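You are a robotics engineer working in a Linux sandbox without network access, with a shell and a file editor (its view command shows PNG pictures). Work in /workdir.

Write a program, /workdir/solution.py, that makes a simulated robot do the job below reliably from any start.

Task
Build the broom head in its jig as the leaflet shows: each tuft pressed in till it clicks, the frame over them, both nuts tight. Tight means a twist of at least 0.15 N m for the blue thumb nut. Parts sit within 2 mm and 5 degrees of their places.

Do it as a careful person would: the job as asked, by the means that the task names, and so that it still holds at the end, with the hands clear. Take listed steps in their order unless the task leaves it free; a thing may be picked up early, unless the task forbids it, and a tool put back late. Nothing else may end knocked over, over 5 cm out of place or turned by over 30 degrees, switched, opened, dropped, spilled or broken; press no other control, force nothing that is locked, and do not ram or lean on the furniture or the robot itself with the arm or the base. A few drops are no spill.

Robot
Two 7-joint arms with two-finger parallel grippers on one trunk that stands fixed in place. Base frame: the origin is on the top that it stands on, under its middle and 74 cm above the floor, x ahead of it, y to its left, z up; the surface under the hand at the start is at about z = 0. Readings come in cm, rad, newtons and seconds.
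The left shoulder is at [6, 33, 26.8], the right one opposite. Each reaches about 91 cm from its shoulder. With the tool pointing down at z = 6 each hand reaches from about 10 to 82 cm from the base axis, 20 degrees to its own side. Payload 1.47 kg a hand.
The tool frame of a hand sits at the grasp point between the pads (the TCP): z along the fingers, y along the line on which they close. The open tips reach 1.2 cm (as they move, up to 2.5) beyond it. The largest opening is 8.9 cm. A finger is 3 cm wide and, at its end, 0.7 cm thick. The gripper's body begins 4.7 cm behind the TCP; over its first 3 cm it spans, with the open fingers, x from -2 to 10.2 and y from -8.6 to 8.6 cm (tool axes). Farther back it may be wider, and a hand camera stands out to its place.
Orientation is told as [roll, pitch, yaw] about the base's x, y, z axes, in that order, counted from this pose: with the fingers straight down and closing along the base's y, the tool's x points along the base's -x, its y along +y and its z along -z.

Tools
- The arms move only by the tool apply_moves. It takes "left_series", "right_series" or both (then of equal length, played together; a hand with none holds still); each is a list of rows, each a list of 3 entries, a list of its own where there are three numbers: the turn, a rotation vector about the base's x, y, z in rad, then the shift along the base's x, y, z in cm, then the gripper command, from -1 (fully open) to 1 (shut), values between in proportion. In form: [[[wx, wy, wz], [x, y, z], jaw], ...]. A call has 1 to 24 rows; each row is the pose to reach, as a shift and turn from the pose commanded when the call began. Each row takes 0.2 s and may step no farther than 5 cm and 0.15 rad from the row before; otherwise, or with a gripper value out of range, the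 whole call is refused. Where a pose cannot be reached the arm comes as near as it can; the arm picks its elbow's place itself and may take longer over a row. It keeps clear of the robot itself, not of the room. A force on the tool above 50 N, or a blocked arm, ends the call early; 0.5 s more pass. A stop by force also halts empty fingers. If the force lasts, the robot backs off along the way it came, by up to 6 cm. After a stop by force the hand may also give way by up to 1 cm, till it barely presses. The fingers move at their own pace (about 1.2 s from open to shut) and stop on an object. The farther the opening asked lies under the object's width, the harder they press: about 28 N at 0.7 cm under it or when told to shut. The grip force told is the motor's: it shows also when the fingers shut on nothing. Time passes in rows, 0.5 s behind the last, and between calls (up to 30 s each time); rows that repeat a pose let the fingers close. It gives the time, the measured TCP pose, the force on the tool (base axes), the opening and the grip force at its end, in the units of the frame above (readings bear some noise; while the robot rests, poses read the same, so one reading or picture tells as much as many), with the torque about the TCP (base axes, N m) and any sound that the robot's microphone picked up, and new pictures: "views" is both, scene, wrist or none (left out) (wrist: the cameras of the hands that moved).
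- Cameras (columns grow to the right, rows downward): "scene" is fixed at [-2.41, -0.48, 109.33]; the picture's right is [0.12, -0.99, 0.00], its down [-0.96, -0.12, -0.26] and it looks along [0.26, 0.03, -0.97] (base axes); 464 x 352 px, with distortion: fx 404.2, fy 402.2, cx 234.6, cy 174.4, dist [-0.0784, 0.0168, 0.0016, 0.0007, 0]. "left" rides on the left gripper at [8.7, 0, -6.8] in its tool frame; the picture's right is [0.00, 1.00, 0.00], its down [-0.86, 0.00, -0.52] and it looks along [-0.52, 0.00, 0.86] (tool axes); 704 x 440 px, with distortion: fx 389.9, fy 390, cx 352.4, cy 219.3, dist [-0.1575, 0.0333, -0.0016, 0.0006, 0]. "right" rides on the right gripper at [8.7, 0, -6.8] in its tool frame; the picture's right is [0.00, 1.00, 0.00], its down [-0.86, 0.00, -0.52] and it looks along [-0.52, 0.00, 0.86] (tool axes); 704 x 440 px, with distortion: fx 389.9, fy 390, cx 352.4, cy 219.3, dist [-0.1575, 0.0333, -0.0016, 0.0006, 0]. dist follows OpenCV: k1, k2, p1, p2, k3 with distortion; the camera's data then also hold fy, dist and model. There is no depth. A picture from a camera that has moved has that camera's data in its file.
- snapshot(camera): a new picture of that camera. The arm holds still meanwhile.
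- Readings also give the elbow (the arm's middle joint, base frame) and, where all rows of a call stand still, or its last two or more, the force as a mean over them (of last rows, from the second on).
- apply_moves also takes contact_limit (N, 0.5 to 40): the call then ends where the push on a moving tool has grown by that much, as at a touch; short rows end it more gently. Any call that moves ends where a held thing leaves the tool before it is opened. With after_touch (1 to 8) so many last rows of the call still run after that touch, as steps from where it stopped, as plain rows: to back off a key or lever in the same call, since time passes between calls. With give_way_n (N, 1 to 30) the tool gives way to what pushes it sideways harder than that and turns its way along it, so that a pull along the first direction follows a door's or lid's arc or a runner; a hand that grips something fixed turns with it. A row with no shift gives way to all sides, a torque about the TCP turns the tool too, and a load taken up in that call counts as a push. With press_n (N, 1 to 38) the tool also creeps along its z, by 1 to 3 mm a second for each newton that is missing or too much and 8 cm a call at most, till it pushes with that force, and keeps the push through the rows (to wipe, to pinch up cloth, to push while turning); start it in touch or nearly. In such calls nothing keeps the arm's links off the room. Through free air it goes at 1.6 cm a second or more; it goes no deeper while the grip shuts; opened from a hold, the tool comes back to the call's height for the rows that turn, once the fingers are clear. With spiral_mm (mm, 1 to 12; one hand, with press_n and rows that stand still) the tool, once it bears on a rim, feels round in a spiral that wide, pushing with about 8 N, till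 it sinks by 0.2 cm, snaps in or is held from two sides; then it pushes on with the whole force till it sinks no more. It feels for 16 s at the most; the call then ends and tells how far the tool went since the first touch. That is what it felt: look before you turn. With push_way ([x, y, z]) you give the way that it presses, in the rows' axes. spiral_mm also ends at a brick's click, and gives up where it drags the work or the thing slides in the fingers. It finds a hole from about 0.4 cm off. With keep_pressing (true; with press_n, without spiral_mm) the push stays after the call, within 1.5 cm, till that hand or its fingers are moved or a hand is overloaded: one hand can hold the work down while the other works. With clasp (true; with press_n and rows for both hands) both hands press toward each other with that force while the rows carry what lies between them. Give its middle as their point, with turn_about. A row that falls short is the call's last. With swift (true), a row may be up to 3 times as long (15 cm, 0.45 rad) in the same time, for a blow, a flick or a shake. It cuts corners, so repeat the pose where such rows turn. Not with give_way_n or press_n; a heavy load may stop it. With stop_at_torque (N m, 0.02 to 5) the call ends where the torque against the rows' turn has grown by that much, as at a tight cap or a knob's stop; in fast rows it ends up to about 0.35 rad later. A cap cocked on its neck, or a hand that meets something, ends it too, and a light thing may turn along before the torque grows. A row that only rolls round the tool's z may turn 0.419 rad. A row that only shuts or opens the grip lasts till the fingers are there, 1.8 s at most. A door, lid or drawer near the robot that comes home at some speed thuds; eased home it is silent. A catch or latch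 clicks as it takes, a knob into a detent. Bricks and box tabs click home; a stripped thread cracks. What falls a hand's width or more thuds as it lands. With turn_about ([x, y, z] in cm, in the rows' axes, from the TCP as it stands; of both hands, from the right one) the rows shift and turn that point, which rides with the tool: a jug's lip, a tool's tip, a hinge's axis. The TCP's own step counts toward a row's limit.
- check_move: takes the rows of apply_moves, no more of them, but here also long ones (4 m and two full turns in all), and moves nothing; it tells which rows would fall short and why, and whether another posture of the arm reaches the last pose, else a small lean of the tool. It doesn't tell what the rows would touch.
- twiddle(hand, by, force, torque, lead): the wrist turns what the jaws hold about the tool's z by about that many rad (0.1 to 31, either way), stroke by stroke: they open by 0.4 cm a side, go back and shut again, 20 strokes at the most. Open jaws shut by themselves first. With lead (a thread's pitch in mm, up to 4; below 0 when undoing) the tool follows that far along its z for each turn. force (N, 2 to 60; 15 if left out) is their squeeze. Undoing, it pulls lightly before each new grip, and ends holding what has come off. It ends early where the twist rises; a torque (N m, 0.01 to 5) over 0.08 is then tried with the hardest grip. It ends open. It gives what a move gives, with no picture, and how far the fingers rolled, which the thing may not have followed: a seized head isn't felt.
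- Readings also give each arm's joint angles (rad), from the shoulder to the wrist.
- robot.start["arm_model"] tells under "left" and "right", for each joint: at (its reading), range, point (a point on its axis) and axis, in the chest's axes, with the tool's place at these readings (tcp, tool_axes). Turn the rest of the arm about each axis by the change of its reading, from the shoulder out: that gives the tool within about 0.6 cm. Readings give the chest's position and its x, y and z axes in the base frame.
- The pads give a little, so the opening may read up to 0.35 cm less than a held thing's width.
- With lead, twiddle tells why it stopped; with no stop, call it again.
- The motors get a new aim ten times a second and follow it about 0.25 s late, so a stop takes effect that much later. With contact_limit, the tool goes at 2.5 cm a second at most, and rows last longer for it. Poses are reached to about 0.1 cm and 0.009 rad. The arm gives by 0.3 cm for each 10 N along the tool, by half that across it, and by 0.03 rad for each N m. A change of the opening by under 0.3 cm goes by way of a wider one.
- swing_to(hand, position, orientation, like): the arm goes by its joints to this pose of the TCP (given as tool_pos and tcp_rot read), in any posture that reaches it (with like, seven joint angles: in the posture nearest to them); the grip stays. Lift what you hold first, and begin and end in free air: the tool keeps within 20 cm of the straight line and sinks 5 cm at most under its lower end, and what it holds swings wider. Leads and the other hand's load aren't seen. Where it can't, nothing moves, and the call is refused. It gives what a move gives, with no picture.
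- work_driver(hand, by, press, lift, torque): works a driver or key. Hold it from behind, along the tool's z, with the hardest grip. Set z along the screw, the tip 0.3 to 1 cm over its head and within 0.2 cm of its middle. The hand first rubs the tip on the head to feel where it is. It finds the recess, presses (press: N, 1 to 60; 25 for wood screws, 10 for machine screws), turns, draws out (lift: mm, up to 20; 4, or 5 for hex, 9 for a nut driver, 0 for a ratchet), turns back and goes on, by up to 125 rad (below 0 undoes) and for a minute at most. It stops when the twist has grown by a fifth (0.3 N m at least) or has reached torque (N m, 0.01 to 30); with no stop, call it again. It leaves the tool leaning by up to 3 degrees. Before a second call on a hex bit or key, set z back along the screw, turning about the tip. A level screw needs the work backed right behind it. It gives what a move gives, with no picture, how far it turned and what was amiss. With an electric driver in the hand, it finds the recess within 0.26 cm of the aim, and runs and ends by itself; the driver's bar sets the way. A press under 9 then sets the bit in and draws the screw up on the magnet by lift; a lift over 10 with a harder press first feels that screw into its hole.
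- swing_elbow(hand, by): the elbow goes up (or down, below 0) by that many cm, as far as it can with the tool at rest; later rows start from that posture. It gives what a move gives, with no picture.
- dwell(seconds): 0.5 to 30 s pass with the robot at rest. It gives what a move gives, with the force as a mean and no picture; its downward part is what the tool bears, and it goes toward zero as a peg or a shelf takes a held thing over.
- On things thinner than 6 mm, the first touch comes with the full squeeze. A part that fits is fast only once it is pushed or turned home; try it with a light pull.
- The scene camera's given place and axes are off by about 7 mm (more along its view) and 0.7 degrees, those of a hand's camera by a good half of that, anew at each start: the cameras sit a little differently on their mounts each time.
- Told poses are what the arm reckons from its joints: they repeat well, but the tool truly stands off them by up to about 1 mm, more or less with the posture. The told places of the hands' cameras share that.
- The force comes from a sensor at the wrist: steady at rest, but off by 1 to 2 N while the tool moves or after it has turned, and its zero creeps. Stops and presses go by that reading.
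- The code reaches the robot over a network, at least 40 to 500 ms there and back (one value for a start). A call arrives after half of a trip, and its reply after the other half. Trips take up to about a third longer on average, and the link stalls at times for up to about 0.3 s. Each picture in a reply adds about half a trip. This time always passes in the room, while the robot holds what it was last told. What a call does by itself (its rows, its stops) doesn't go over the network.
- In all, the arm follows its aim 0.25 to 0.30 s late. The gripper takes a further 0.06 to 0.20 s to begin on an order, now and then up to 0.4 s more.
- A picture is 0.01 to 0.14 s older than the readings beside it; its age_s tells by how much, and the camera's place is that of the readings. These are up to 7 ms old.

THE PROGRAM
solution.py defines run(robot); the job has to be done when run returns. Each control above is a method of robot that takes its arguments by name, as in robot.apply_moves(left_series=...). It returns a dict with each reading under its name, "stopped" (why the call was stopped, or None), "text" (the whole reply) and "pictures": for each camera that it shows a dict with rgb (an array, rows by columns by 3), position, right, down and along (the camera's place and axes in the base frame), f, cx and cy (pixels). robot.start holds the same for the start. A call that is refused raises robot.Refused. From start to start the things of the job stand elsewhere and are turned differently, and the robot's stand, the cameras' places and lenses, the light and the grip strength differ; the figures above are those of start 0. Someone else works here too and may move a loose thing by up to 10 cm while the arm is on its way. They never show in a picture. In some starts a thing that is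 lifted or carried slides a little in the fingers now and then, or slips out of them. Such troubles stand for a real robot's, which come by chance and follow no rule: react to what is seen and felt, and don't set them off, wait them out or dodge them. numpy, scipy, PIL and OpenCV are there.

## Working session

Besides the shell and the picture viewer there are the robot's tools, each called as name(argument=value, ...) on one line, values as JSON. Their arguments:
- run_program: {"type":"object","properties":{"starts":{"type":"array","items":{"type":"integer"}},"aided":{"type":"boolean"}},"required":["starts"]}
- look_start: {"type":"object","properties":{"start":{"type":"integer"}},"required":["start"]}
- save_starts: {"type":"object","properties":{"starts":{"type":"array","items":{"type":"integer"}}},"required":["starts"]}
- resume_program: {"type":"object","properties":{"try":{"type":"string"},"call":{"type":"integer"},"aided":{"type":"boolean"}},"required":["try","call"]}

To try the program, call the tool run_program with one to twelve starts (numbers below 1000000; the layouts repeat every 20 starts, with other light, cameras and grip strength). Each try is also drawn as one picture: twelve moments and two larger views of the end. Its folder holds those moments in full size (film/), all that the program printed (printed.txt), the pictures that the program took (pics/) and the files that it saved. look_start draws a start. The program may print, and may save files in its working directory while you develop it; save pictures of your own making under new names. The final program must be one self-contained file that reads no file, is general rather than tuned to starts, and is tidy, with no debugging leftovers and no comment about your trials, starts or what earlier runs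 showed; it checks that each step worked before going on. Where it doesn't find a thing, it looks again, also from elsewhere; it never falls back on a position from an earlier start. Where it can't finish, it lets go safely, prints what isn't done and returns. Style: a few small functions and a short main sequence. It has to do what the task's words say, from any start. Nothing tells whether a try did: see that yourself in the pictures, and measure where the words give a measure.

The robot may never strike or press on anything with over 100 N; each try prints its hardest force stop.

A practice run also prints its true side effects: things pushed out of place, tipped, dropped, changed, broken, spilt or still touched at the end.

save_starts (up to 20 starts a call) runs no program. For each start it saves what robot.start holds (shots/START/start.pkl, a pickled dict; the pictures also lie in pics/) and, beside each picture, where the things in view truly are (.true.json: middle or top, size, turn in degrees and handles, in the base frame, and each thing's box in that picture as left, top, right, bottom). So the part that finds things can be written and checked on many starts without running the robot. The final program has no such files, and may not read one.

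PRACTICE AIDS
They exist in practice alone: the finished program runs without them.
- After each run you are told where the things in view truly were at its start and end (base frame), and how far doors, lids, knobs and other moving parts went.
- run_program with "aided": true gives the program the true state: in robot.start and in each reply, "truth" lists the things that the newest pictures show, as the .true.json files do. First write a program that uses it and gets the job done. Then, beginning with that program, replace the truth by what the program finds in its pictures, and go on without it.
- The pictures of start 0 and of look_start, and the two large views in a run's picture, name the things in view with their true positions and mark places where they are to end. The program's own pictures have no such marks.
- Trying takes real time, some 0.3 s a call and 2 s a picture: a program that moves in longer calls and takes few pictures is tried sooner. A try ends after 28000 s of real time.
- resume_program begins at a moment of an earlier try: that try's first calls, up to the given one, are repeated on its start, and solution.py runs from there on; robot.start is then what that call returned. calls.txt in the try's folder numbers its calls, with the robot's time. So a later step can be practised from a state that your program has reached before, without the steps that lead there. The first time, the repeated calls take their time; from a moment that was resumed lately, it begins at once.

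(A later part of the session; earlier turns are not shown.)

```bash
cd /workdir && ls -la . src dev && cat build.sh par.sh && cat src/p1_geometry.py src/p2a_shapes.py
```

```text
.:
total 72
drwxr-xr-x  9 agent agent 4096 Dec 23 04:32 .
drwxr-xr-x 22 root  root  4096 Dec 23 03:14 ..
-rwxr-xr-x  1 agent agent   58 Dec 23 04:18 build.sh
drwxr-xr-x  2 agent agent 4096 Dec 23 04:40 dev
-rw-r--r--  1 agent agent  686 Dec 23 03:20 dump.py
-rw-r--r--  1 agent agent  525 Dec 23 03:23 m.py
-rw-r--r--  1 agent agent  752 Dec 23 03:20 mont.py
-rwxr-xr-x  1 agent agent  221 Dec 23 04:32 par.sh
drwxr-xr-x  2 agent agent 4096 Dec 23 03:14 pics
drwxr-xr-x 36 agent agent 4096 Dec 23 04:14 runs
drwxr-xr-x 22 agent agent 4096 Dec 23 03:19 shots
-rw-r--r--  1 agent agent 7508 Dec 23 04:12 solution.py
drwxr-xr-x  2 agent agent 4096 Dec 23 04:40 src
drwxr-xr-x  3 agent agent 4096 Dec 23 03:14 start0
-rw-r--r--  1 agent agent  378 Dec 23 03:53 t1.py
drwxr-xr-x  2 agent agent 4096 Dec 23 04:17 v

dev:
total 96
drwxr-xr-x 2 agent agent 4096 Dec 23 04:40 .
drwxr-xr-x 9 agent agent 4096 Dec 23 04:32 ..
-rw-r--r-- 1 agent agent 3662 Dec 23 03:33 base.py
-rw-r--r-- 1 agent agent 1919 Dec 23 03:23 cam.py
-rw-r--r-- 1 agent agent 1130 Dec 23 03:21 e1.py
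-rw-r--r-- 1 agent agent  957 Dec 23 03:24 e2.py
-rw-r--r-- 1 agent agent 1272 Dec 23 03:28 e3.py
-rw-r--r-- 1 agent agent 1772 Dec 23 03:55 e4.py
-rw-r--r-- 1 agent agent  678 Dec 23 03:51 e5.py
-rw-r--r-- 1 agent agent 1306 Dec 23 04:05 e6.py
-rw-r--r-- 1 agent agent 1539 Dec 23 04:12 e7.py
-rw-r--r-- 1 agent agent 1904 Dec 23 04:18 off.py
-rw-r--r-- 1 agent agent 4649 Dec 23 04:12 p3_arm_cartesian.py
-rw-r--r-- 1 agent agent 1720 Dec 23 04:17 stats.py
-rw-r--r-- 1 agent agent  482 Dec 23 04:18 t1.py
-rw-r--r-- 1 agent agent 1266 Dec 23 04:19 t2.py
-rw-r--r-- 1 agent agent 1024 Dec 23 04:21 t3.py
-rw-r--r-- 1 agent agent 2012 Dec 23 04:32 t4.py
-rw-r--r-- 1 agent agent  815 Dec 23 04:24 t5.py
-rw-r--r-- 1 agent agent  903 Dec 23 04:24 t6.py
-rw-r--r-- 1 agent agent 1502 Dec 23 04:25 t7.py
-rw-r--r-- 1 agent agent  855 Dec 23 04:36 t8.py
-rw-r--r-- 1 agent agent 2033 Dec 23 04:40 t9.py

src:
total 60
drwxr-xr-x 2 agent agent 4096 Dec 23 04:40 .
drwxr-xr-x 9 agent agent 4096 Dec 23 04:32 ..
-rw-r--r-- 1 agent agent 2378 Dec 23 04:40 p1_geometry.py
-rw-r--r-- 1 agent agent 5139 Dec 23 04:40 p2a_shapes.py
-rw-r--r-- 1 agent agent 7717 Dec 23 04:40 p2b_vision.py
-rw-r--r-- 1 agent agent 6599 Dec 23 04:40 p2c_search.py
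-rw-r--r-- 1 agent agent 5140 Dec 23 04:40 p3_arm.py
-rw-r--r-- 1 agent agent 6246 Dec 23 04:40 p4_bench.py
-rw-r--r-- 1 agent agent 6109 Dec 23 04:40 p5_plan.py
#!/bin/sh
cd /workdir && cat src/p*.py "$@" > solution.py
#!/bin/sh
export OMP_NUM_THREADS=1 OPENBLAS_NUM_THREADS=1
(python3 $1 0 1 2 3 4 5 6 7 8 9 > /tmp/a.txt 2>&1 & python3 $1 10 11 12 13 14 15 16 17 18 19 > /tmp/b.txt 2>&1; wait); cat /tmp/a.txt /tmp/b.txt | sed 's/  */ /g'
"""Builds the broom head in its jig: eight tufts, the clamp frame and two thumb nuts.

Lengths are in cm, angles in rad. A pose is a 4 x 4 matrix, in the base frame unless told otherwise.
"""
from contextlib import suppress
from dataclasses import dataclass, replace
from functools import cache
from itertools import islice, product

import cv2
import numpy as np
from scipy import ndimage
from scipy.optimize import least_squares
from scipy.spatial.transform import Rotation

QUARTER = np.pi / 2
UP = np.array([0.0, 0.0, 1.0])
FINGERS_DOWN = np.diag([-1.0, 1.0, -1.0, 1.0])
FULL_OPENING = 8.9
TRAVEL_Z = 27.0     # a carried tuft clears the seated ones, and the wrist stays under the shelf


class Trouble(Exception):
    """A step did not work."""


# ---------------------------------------------------------------- geometry

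def shift(x=0.0, y=0.0, z=0.0):
    pose = np.eye(4)
    pose[:3, 3] = x, y, z
    return pose


def turn(x=0.0, y=0.0, z=0.0):
    pose = np.eye(4)
    pose[:3, :3] = cv2.Rodrigues(np.array([x, y, z], float))[0]
    return pose


def inverse(pose):
    return np.linalg.inv(pose)


def moved(pose, points):
    return np.asarray(points) @ pose[:3, :3].T + pose[:3, 3]


def nudge(step):
    """The pose made of a shift and a rotation vector."""
    return shift(*step[:3]) @ turn(*step[3:])


def offset(start, end):
    """The shift and the rotation vector from one pose to another, in base axes."""
    return end[:3, 3] - start[:3, 3], Rotation.from_matrix(end[:3, :3] @ start[:3, :3].T).as_rotvec()


def near(one, other, distance, angle):
    gap, twist = offset(one, other)
    return np.linalg.norm(gap) <= distance and np.linalg.norm(twist) <= angle


def lean(axis):
    """The rotation vector that tips the vertical onto this axis."""
    cross = np.cross(UP, axis)
    sine = np.linalg.norm(cross)
    return cross / max(sine, 1e-9) * np.arctan2(sine, axis[2])


def heading(pose):
    return np.arctan2(-pose[0, 1], pose[1, 1])


def turned(pose, twist):
    """The pose after a turn on the spot, about base axes."""
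    return shift(*pose[:3, 3]) @ turn(*twist) @ shift(*-pose[:3, 3]) @ pose


def upright(pose):
    return turned(pose, -lean(pose[:3, 2]))


def raised(pose, height=TRAVEL_Z):
    return shift(z=max(0, height - pose[2, 3])) @ pose


def tool_at(x, y, z, yaw):
    return shift(x, y, z) @ turn(z=yaw) @ FINGERS_DOWN



# ---------------------------------------------------------------- shapes

def lattice(low, high, spacing):
    axes = [np.linspace(a, b, int(np.ceil((b - a) / spacing)) + 1) for a, b in zip(low, high)]
    return np.stack(np.meshgrid(*axes, indexing="ij"), -1).reshape(-1, 3)


def box(*spans):
    """The corners of a box; a single number spans from minus to plus that much."""
    return np.array(list(product(*[(-s, s) if np.isscalar(s) else s for s in spans])), float)


def drum(radius, *heights):
    angles = np.arange(16) * np.pi / 8
    return np.array([[radius * np.cos(a), radius * np.sin(a), z] for a in angles for z in heights])


def twins(solid):
    return [solid, solid * [-1, -1, 1]]


class Shape:
    """Convex solids, each given by its corners. Flat things show best by their top faces and the holes in them."""

    def __init__(self, name, colour, solids, faces=None, holes=()):
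        self.name, self.colour, self.solids = name, colour, solids
        self.faces, self.holes = faces or solids, holes
        self.corners = np.vstack(solids)

    def distance(self, points):
        """How far the points lie outside the boxes round the solids; below 0 inside."""
        nearest = np.inf
        for solid in self.solids:
            beyond = np.maximum(solid.min(0) - points, points - solid.max(0))
            nearest = np.minimum(nearest, np.linalg.norm(beyond.clip(0), axis=-1) + beyond.max(-1).clip(None, 0))
        return nearest


@dataclass(eq=False)
class Thing:
    shape: Shape
    pose: np.ndarray

    @property
    def place(self):
        return self.pose[:3, 3]

    @property
    def corners(self):
        return moved(self.pose, self.shape.corners)

    @property
    def bottom(self):
        return self.corners[:, 2].min()

    def distance(self, points):
        return self.shape.distance(moved(inverse(self.pose), points))


SOCKETS = 2.6 * (np.arange(8) - 3.5)
STUDS = (14.2, -14.2)
BLOCK_TOP, PAD_TOP, STUD_TOP, BOARD_TOP = 7.9, 8.2, 11.1, 0.9

TUFT_FOOT = [box(0.79, 0.79, (-4.3, -3.3)), box(1.18, 1.88, (-3.3, -3.0)), box(0.88, 0.88, (-3.0, -1.8))]
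BRISTLES = np.vstack([box(0.76, 0.76, (-1.8,)), box(1.06, 1.18, (4.2,))])
YELLOW_TUFT, BLACK_TUFT = (Shape(colour + " tuft", colour, TUFT_FOOT + [box(1.12, 1.25, (-1.8, 4.3))], TUFT_FOOT + [BRISTLES])
                           for colour in ("yellow", "black"))
NUT = Shape("thumb nut", "blue", [drum(1.2, -1, 0.94)], holes=[drum(0.4, 1), drum(0.4, -1)])
FRAME = Shape("clamp frame", "white", twins(box((1.45, 2.3), 15.6, 0.6)) + twins(box(2.3, (10.5, 15.6), 0.6)),
              [box(2.32, 15.6, (0.55,))], [box(1.41, 10.45, (0.47,))])
BLOCK = Shape("broom block", "red", [box(2.5, 15.8, (6.2, BLOCK_TOP))] + twins(box(2.5, (10.6, 15.8), (6.2, PAD_TOP))),
              [box(2.53, 10.7, (BLOCK_TOP,))] + twins(box(2.5, (10.7, 15.7), (PAD_TOP,))),
              [box(0.84, 0.84, (BLOCK_TOP - 0.1,)) + [0, y, 0] for y in SOCKETS])
HOLDERS = Shape("tuft board", "black", [box(1.3, 1.3, (BOARD_TOP, 1.9)) + [x, y, 0] for x in (-1.5, 5.5) for y in (-4, 4)]
                + [box((-7.8, -7.2), 0.3, (BOARD_TOP, 1.9))])
BOARD = Shape("tuft board", None, [box(10.5, 8.5, (0, BOARD_TOP))])
LEAFLET_FOOT = Shape("leaflet", "white", [box((0, 2), 21, (0, 1))])
LEAFLET = Shape("leaflet", None, [box((0.53 * z, 19.5), 21, (0, z + 2)) for z in range(0, 26, 2)])
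JIG = Shape("jig", None, [box((-14, 6), 16.5, (0, 1.6)), box(1.6, 1.6, (0, 6.2))]
            + twins(box(3.5, (10.7, 16.5), (0, 6.8))) + twins(box(0.4, (13.8, 14.6), (0, STUD_TOP))))
# The bench top, the walls, the shelf and the washing tub, as they lie round the jig.
ROOM = Shape("room", None, [box(200, 200, (-9, 0)), box((34, 60), 200, 200), box(200, (-90, -69), 200),
                            box((1, 60), 200, (65, 200)), box((-12.5, 13.5), (48.5, 77.5), (0, 7))])
ROBOT = Shape("robot", None, [box((-9, 5), 5, (0, 100))] + twins(box((1, 11), (28, 38), (0, 34)))
              + twins(box((-0.5, 12.5), (26.5, 39.5), (0, 1.5))))
RESTING_HAND = Shape("resting hand", None, [box(10, 10, (-34, 2))])


def fingertip(opening):
    """How far the fingers reach beyond the TCP."""
    return np.interp(opening, [3.2, 5, 7, FULL_OPENING], [2.4, 2.2, 1.8, 1.2])


def fingers(opening):
    finger = [box(1.6, (0, 0.7), (-4, 0)), box(0.9, (0, 1.5), (-5, -0.8)), box(0.9, (0, 2.6), (-5.5, -4.1))]
    return Shape("fingers", None, [twin for part in finger for twin in twins(part + [0, opening / 2, fingertip(opening)])])


@cache
def hand_points(opening):
    """Points that fill the gripper with its links, camera and wrist, in the tool frame."""
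    body = [box(3.2, 5.8, (-8, -4.4)), box(4.4, 5.8, (-16, -8)), box((3, 11.8), 2.6, (-10.5, -5.6)), box(5, 5, (-30, -16))]
    links = twins(box(1.2, (4, opening / 2 + 4), (-5, -2.6))) + twins(box(1.2, (5, opening / 2 + 5.6), (-11, -3.8)))
    low_tips = [solid + [0, 0, fingertip(opening - 2) - fingertip(opening)] for solid in fingers(opening).solids]
    return np.vstack([lattice(solid.min(0), solid.max(0), spacing)
                      for solids, spacing in ((low_tips, 0.8), (links, 1.5), (body, 2.5)) for solid in solids])
```

```bash
cd /workdir && cat src/p2b_vision.py src/p2c_search.py
```

```text
# ---------------------------------------------------------------- vision

# Each colour with the mix of red, green and blue in which it stands out from its surroundings.
TINTS = {"yellow": (0, 1, -1.4), "black": (-1, 0, 0), "blue": (-1, 0, 0.85), "white": (0, 0, 1), "red": (1.2, -0.9, 0)}
CELL = 0.5
ON_THE_LEVEL = np.array([2, 2, 0, 0, 0, 0.4])
ANY_WAY = np.array([2, 2, 2, 0.4, 0.4, 0.4])
IN_THE_HAND = np.array([0.3, 0.2, 0.05, 0.01, 0.1, 0.01])
MOUNT_PLAY = np.array([0.4, 0.4, 0.4, 0.008, 0.008, 0.008])


def split_colours(rgb):
    """For each colour, how surely each pixel has it, from 0 to 1."""
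    r, g, b = np.moveaxis(rgb + 0.04, 2, 0)
    margins = {"yellow": np.minimum((g - 1.4 * b) / r - 0.25, 1.1 - g / r),
               "black": np.min([0.31 - r + 0.45 * b, 0.6 - b, 0.08 - g + r], 0),
               "blue": np.minimum(0.77 - r / b, b - 0.25),
               "white": np.minimum(0.24 - abs(b / r - 1), g - 0.55),
               "red": np.minimum((r + b - 2 * g) / r - 0.27, 0.8 - b / r)}
    return {colour: np.clip(0.5 + 7 * margin, 0, 1) for colour, margin in margins.items()}


def sample(image, pixels, outside=0):
    return cv2.remap(image, pixels.astype(np.float32), None, cv2.INTER_LINEAR, borderValue=outside)


class View:
    """A picture from a hand camera."""

    def __init__(self, arm, picture):
        self.picture, self.mount = picture, arm.mount
        self.told = shift(*picture["position"])
        self.told[:3, :3] = np.transpose([picture["right"], picture["down"], picture["along"]])
        rgb = cv2.GaussianBlur(picture["rgb"].astype(np.float32), (0, 0), 0.8)
        self.rgb = rgb / np.float32(np.percentile(rgb[..., 0], 75))
        self.colours = split_colours(self.rgb)
        self.fingers = self.cover([Thing(fingers(arm.width), arm.pose)], margin=7)

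    def local(self, points):
        return moved(inverse(self.told @ self.mount.pose), points)

    def project(self, points):
        local = self.local(points)
        x, y = np.moveaxis(local[..., :2] / local[..., 2:].clip(0.5), -1, 0)
        k1, k2, p1, p2, _ = self.picture["dist"]
        square = np.minimum(x * x + y * y, 2.5)
        gain = 1 + square * (k1 + k2 * square) + 2 * (p1 * y + p2 * x)
        return np.stack([(x * gain + p2 * square) * self.picture["f"] + self.picture["cx"],
                         (y * gain + p1 * square) * self.picture["fy"] + self.picture["cy"]], -1)

    def shows(self, place, things):
        """Whether the place is in the picture, and not behind the fingers or one of the things."""
        sight = np.linspace(place, self.told[:3, 3], 40)[2:]
        return (sample(self.fingers, self.project([[place]]), outside=1).item() == 0
                and all(thing.distance(sight).min() > 0 for thing in things))

    def contour(self, corners):
        """Points round the outline of a convex solid, clockwise in the picture."""
        local = self.local(corners)
        flat = (local[:, :2] / local[:, 2:].clip(0.5)).astype(np.float32)
        ring = corners[cv2.convexHull(flat, returnPoints=False)[:, 0]]
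        sides = np.roll(ring, -1, 0) - ring
        counts = (np.linalg.norm(sides, axis=1) / 0.35).astype(int) + 1
        shares = np.concatenate([np.arange(count) / count for count in counts])
        return ring.repeat(counts, 0) + sides.repeat(counts, 0) * shares[:, None]

    def fill(self, rings):
        mask = np.zeros(self.rgb.shape[:2], np.uint8)
        for ring in rings:
            cv2.fillPoly(mask, [np.round(self.project(ring).clip(-5000, 5000)).astype(np.int32)], 1)
        return mask

    def cover(self, things, margin):
        """1 where the things show in the picture, or within so many pixels of them."""
        rings = [self.contour(moved(thing.pose, solid)) for thing in things for solid in thing.shape.solids]
        return cv2.dilate(self.fill(rings), np.ones((2 * margin + 1,) * 2))

    def edges(self, thing, reach, hidden):
        """Points of the thing's visible outline, their outward directions and where the picture has that edge."""
        faces = [self.contour(moved(thing.pose, face)) for face in thing.shape.faces]
        eye = moved(inverse(thing.pose), self.told[:3, 3])
        rings = faces + [self.contour(moved(thing.pose, hole))[::-1] for hole in thing.shape.holes
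                         if eye[2] * np.sign(hole[0, 2]) > 0.3 * np.linalg.norm(eye)]
        starts, ends = np.vstack(rings), np.vstack([np.roll(ring, -1, 0) for ring in rings])
        outward = (self.project(ends) - self.project(starts)) @ [[0, -1], [1, 0]]
        outward /= np.linalg.norm(outward, axis=1, keepdims=True) + 1e-9
        points = (starts + ends) / 2
        steps = np.arange(-reach - 3, reach + 4)
        lines = self.project(points)[:, None] + steps[:, None] * outward[:, None]
        inner = sample(self.fill(faces), lines[:, steps == 2])[:, 0] > 0.5
        inner[sum(map(len, faces)):] = False
        shown = ~inner & ~sample(hidden, lines[:, abs(steps) <= 3], outside=1).any(1)

        tint = sample(self.rgb, lines) @ TINTS[thing.shape.colour]
        own = sample(self.colours[thing.shape.colour], lines)
        if thing.shape is NUT:      # its flanks look black under a light from above
            own = np.maximum(own, sample(self.colours["black"], lines) / 2)
        fall = -np.gradient(tint, axis=1)
        before, here, after = fall[:, 2:-4], fall[:, 3:-3], fall[:, 4:-2]
        strength = here * (here > before) * (here >= after) * own[:, :-6] * (1 - 0.6 * own[:, 6:])
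        best = np.arange(len(points)), (strength / (1 + (steps[3:-3] / reach) ** 2)).argmax(1)
        miss = best[1] - reach + (after - before)[best] / (2 * (2 * here - before - after)[best]).clip(1e-6)
        miss[strength[best] < 0.012] = np.nan
        return moved(inverse(thing.pose), points[shown]), outward[shown], miss[shown]


def refine(freedom, views, covers=(), reaches=(12, 8, 5, 3, 2), pivot=None):
    """Moves things, and camera mounts, till the outlines lie on the edges in the views.

    freedom tells for each how far it may well be off, along and about the base's or the pivot's axes.
    Returns the share of the outline that then matches.
    """
    hidden = [np.maximum(view.fingers, view.cover(covers, margin=3)) for view in views]
    guesses = {thing: thing.pose for thing in freedom}
    spread = np.concatenate(list(freedom.values()))

    def put(steps):
        for (thing, guess), step in zip(guesses.items(), (steps * spread).reshape(-1, 6)):
            axes = shift(*guess[:3, 3]) if pivot is None else pivot
            thing.pose = axes @ nudge(step) @ inverse(axes) @ guess

    def outline(steps):
        put(steps)
        return np.concatenate([(view.project(moved(thing.pose, points)) * outward).sum(1)
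                               for view, thing, points, outward, _ in edges])

    steps = np.zeros(len(spread))
    for reach in reaches:
        edges = [(view, thing, *view.edges(thing, reach, mask))
                 for view, mask in zip(views, hidden) for thing in freedom if thing.shape]
        miss = np.concatenate([edge[-1] for edge in edges])
        found, miss = np.isfinite(miss), np.nan_to_num(miss)
        level = outline(steps)
        slopes = np.transpose([(outline(steps + tick) - level) * 1e3 for tick in np.eye(len(steps)) / 1e3])
        change = 0 * steps
        for _ in range(6):
            weighted = slopes.T * found / (1 + (3 * (miss - slopes @ change) / reach) ** 2) ** 2
            change = np.linalg.solve(weighted @ slopes + 4 * np.eye(len(steps)), weighted @ miss - 4 * steps)
        steps = steps + change
        put(steps)
    return (found * np.exp(-2 * ((miss - slopes @ change) / reach) ** 2)).sum() / (len(miss) + 5)


def spins(count, span=np.pi):
    return [turn(z=span * k / count) for k in range(count)]


def attitudes(shape):
    """How a part may rest: the turns to try, the height of its middle where known, and turns that look alike."""
    if shape is NUT:
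        return [(spins(1), None, spins(1) + [spin @ turn(y=QUARTER) for spin in spins(4)])]
    if shape is FRAME:
        return [(spins(60), FRAME_REST, spins(1)),
                ([spin @ turn(x=tip) for spin in spins(48) for tip in np.arange(-6, 7) * 0.07], None,
                 [turn(y=roll) for roll in np.arange(4) * QUARTER / 2])]
    return [(spins(6), 4.7, spins(4)),
            ([spin @ turn(y=tip) @ roll for spin in spins(24, 2 * np.pi) for tip in (0.7, 1, 1.3, 1.6, 1.9) for roll in spins(2)],
             None, [flip @ roll for flip in (turn(), turn(y=np.pi)) for roll in spins(4)])]


def come_to_rest(part):
    """Rounds a fitted pose: right side up where both sides are alike, and flat where it all but is."""
    if part.shape in (NUT, FRAME) and part.pose[2, 2] < 0:
        part.pose = part.pose @ turn(y=np.pi)
    if part.shape is NUT:
        part.pose = part.pose @ turn(z=np.arctan2(part.pose[2, 1], part.pose[2, 0]))
    flat = Thing(part.shape, upright(part.pose))
    if abs(flat.corners - part.corners).max() < 0.3:
        part.pose = flat.pose
        for support in (0, BOARD_TOP, FRAME_REST - 0.6):
            if abs(part.bottom - support) < 0.35:
                part.pose = shift(z=support - part.bottom) @ part.pose
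    return part


class Search:
    """Finds things in a set of views, from the places over the bench on whose colour the views agree."""

    def __init__(self, views, low, high):
        self.views, self.known = views, []
        self.log = []
        self.places = np.moveaxis(np.mgrid[low[0]:high[0]:CELL, low[1]:high[1]:CELL, CELL / 2:17:CELL], 0, -1)
        self.share, seen = dict.fromkeys(TINTS, 0), 0.5
        for view in views:
            pixels = view.project(self.places.reshape(len(self.places), -1, 3))
            seen = seen + sample(1 - view.fingers, pixels)
            for colour, mask in view.colours.items():
                self.share[colour] += sample(mask * (1 - view.fingers), pixels)
        self.share = {colour: (hits / seen).reshape(self.places.shape[:3]) for colour, hits in self.share.items()}

    def blank(self, thing, margin, colours=None):
        for colour in colours or [thing.shape.colour]:
            cells = np.nonzero(self.share[colour] > 0.2)
            self.share[colour][cells] *= thing.distance(self.places[cells]) > margin

    def note(self, thing):
        """Takes the thing as known: nothing else can be where it is."""
        self.known.append(thing)
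        self.blank(thing, 0.3, TINTS)
        return thing

    def match(self, shape, turns, height=None):
        """The shape in the pose in which it covers most of its colour and has least of it round about."""
        probes = np.random.default_rng(0).uniform(shape.corners.min(0) - [1.5, 1.5, 0],
                                                  shape.corners.max(0) + [1.5, 1.5, 0], (3000, 3))
        gaps = shape.distance(probes)
        probes = np.vstack([probes[gaps.argmin()], probes[gaps < -0.15][:59], probes[abs(gaps - 1) < 0.3][:40]])
        weights = np.repeat([1 / 60, -1 / 40], [60, 40])

        share = self.share[shape.colour]
        likely = share > 0.4
        if height is not None:
            likely &= abs(self.places[..., 2] - probes[0, 2] - height) <= CELL / 2
        likely[0, 0, 0] = True
        padded = np.pad(share, [(0, 40), (0, 0), (0, 20)])
        strides = np.array(padded.strides) // padded.itemsize
        seeds, levels = np.argwhere(likely) @ strides, self.places[likely][:, 2]
        scores = np.zeros((len(turns), len(seeds)))
        for score, way in zip(scores, turns):
            cells = np.rint(moved(way, probes - probes[0]) / CELL).astype(int) @ strides
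            above_bench = levels + moved(way, shape.corners - probes[0])[:, 2].min() > -CELL
            score[above_bench] = padded.take(seeds[above_bench, None] + cells, mode="clip") @ weights
        way, seed = np.unravel_index(scores.argmax(), scores.shape)
        pose = shift(*self.places[likely][seed]) @ turns[way] @ shift(*-probes[0])
        pose[2, 3] = pose[2, 3] if height is None else height
        self.score = scores.max()
        return Thing(shape, pose)

    def fixture(self, shape, height=0.0):
        return self.match(shape, [turn(z=yaw) for yaw in np.arange(-0.5, 0.51, 0.025)], height)

    def fit(self, guess, lookalikes):
        """The best fit to the edges from the guess and from poses that look like it, and how good it is."""
        views = [view for view in self.views if view.shows(guess.place, [] if guess.shape is FRAME else self.known)]
        if len(views) < 2:
            return guess, 0
        rivals = [Thing(guess.shape, guess.pose @ other) for other in lookalikes]
        fits = [refine({rival: ANY_WAY}, views, reaches=(8, 8, 6, 4, 3)) for rival in rivals]
        best = rivals[np.argmax(fits)]
        fit = refine({best: ANY_WAY}, views, reaches=(4, 3, 2, 2)) * len(views) / (len(views) + 1)
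        afloat = best.bottom > 2.2 and min(thing.distance(best.corners).min() for thing in self.known) > 1
        taken = best.shape is not FRAME and any(thing.distance(best.place) < 0 for thing in self.known)
        return come_to_rest(best), 0 if afloat or taken or best.bottom < -0.5 else fit

    def parts(self, shape, count):
        """Up to so many parts of this shape: first the standing ones, then those that lie."""
        found, unsure = [], []
        for turns, height, lookalikes in attitudes(shape):
            whole = self.share[shape.colour].copy()
            for _ in range(count - len(found) + 3):
                if len(found) == count:
                    return found
                guess = self.match(shape, turns, height)
                part, fit = self.fit(guess, lookalikes)
                self.log.append((part, fit, self.score, height))
                self.blank(guess, 0.7)
                if fit > 0.5:
                    found.append(self.note(part))
                elif fit > 0.3:
                    unsure.append((fit, part))
            self.share[shape.colour] = whole
            for part in found:
                self.blank(part, 1.2)
        for _, part in sorted(unsure, key=lambda pair: -pair[0]):
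            if len(found) < count and all(other.distance(part.place) > 0.5 for other in found):
                found.append(self.note(part))
        return found
```

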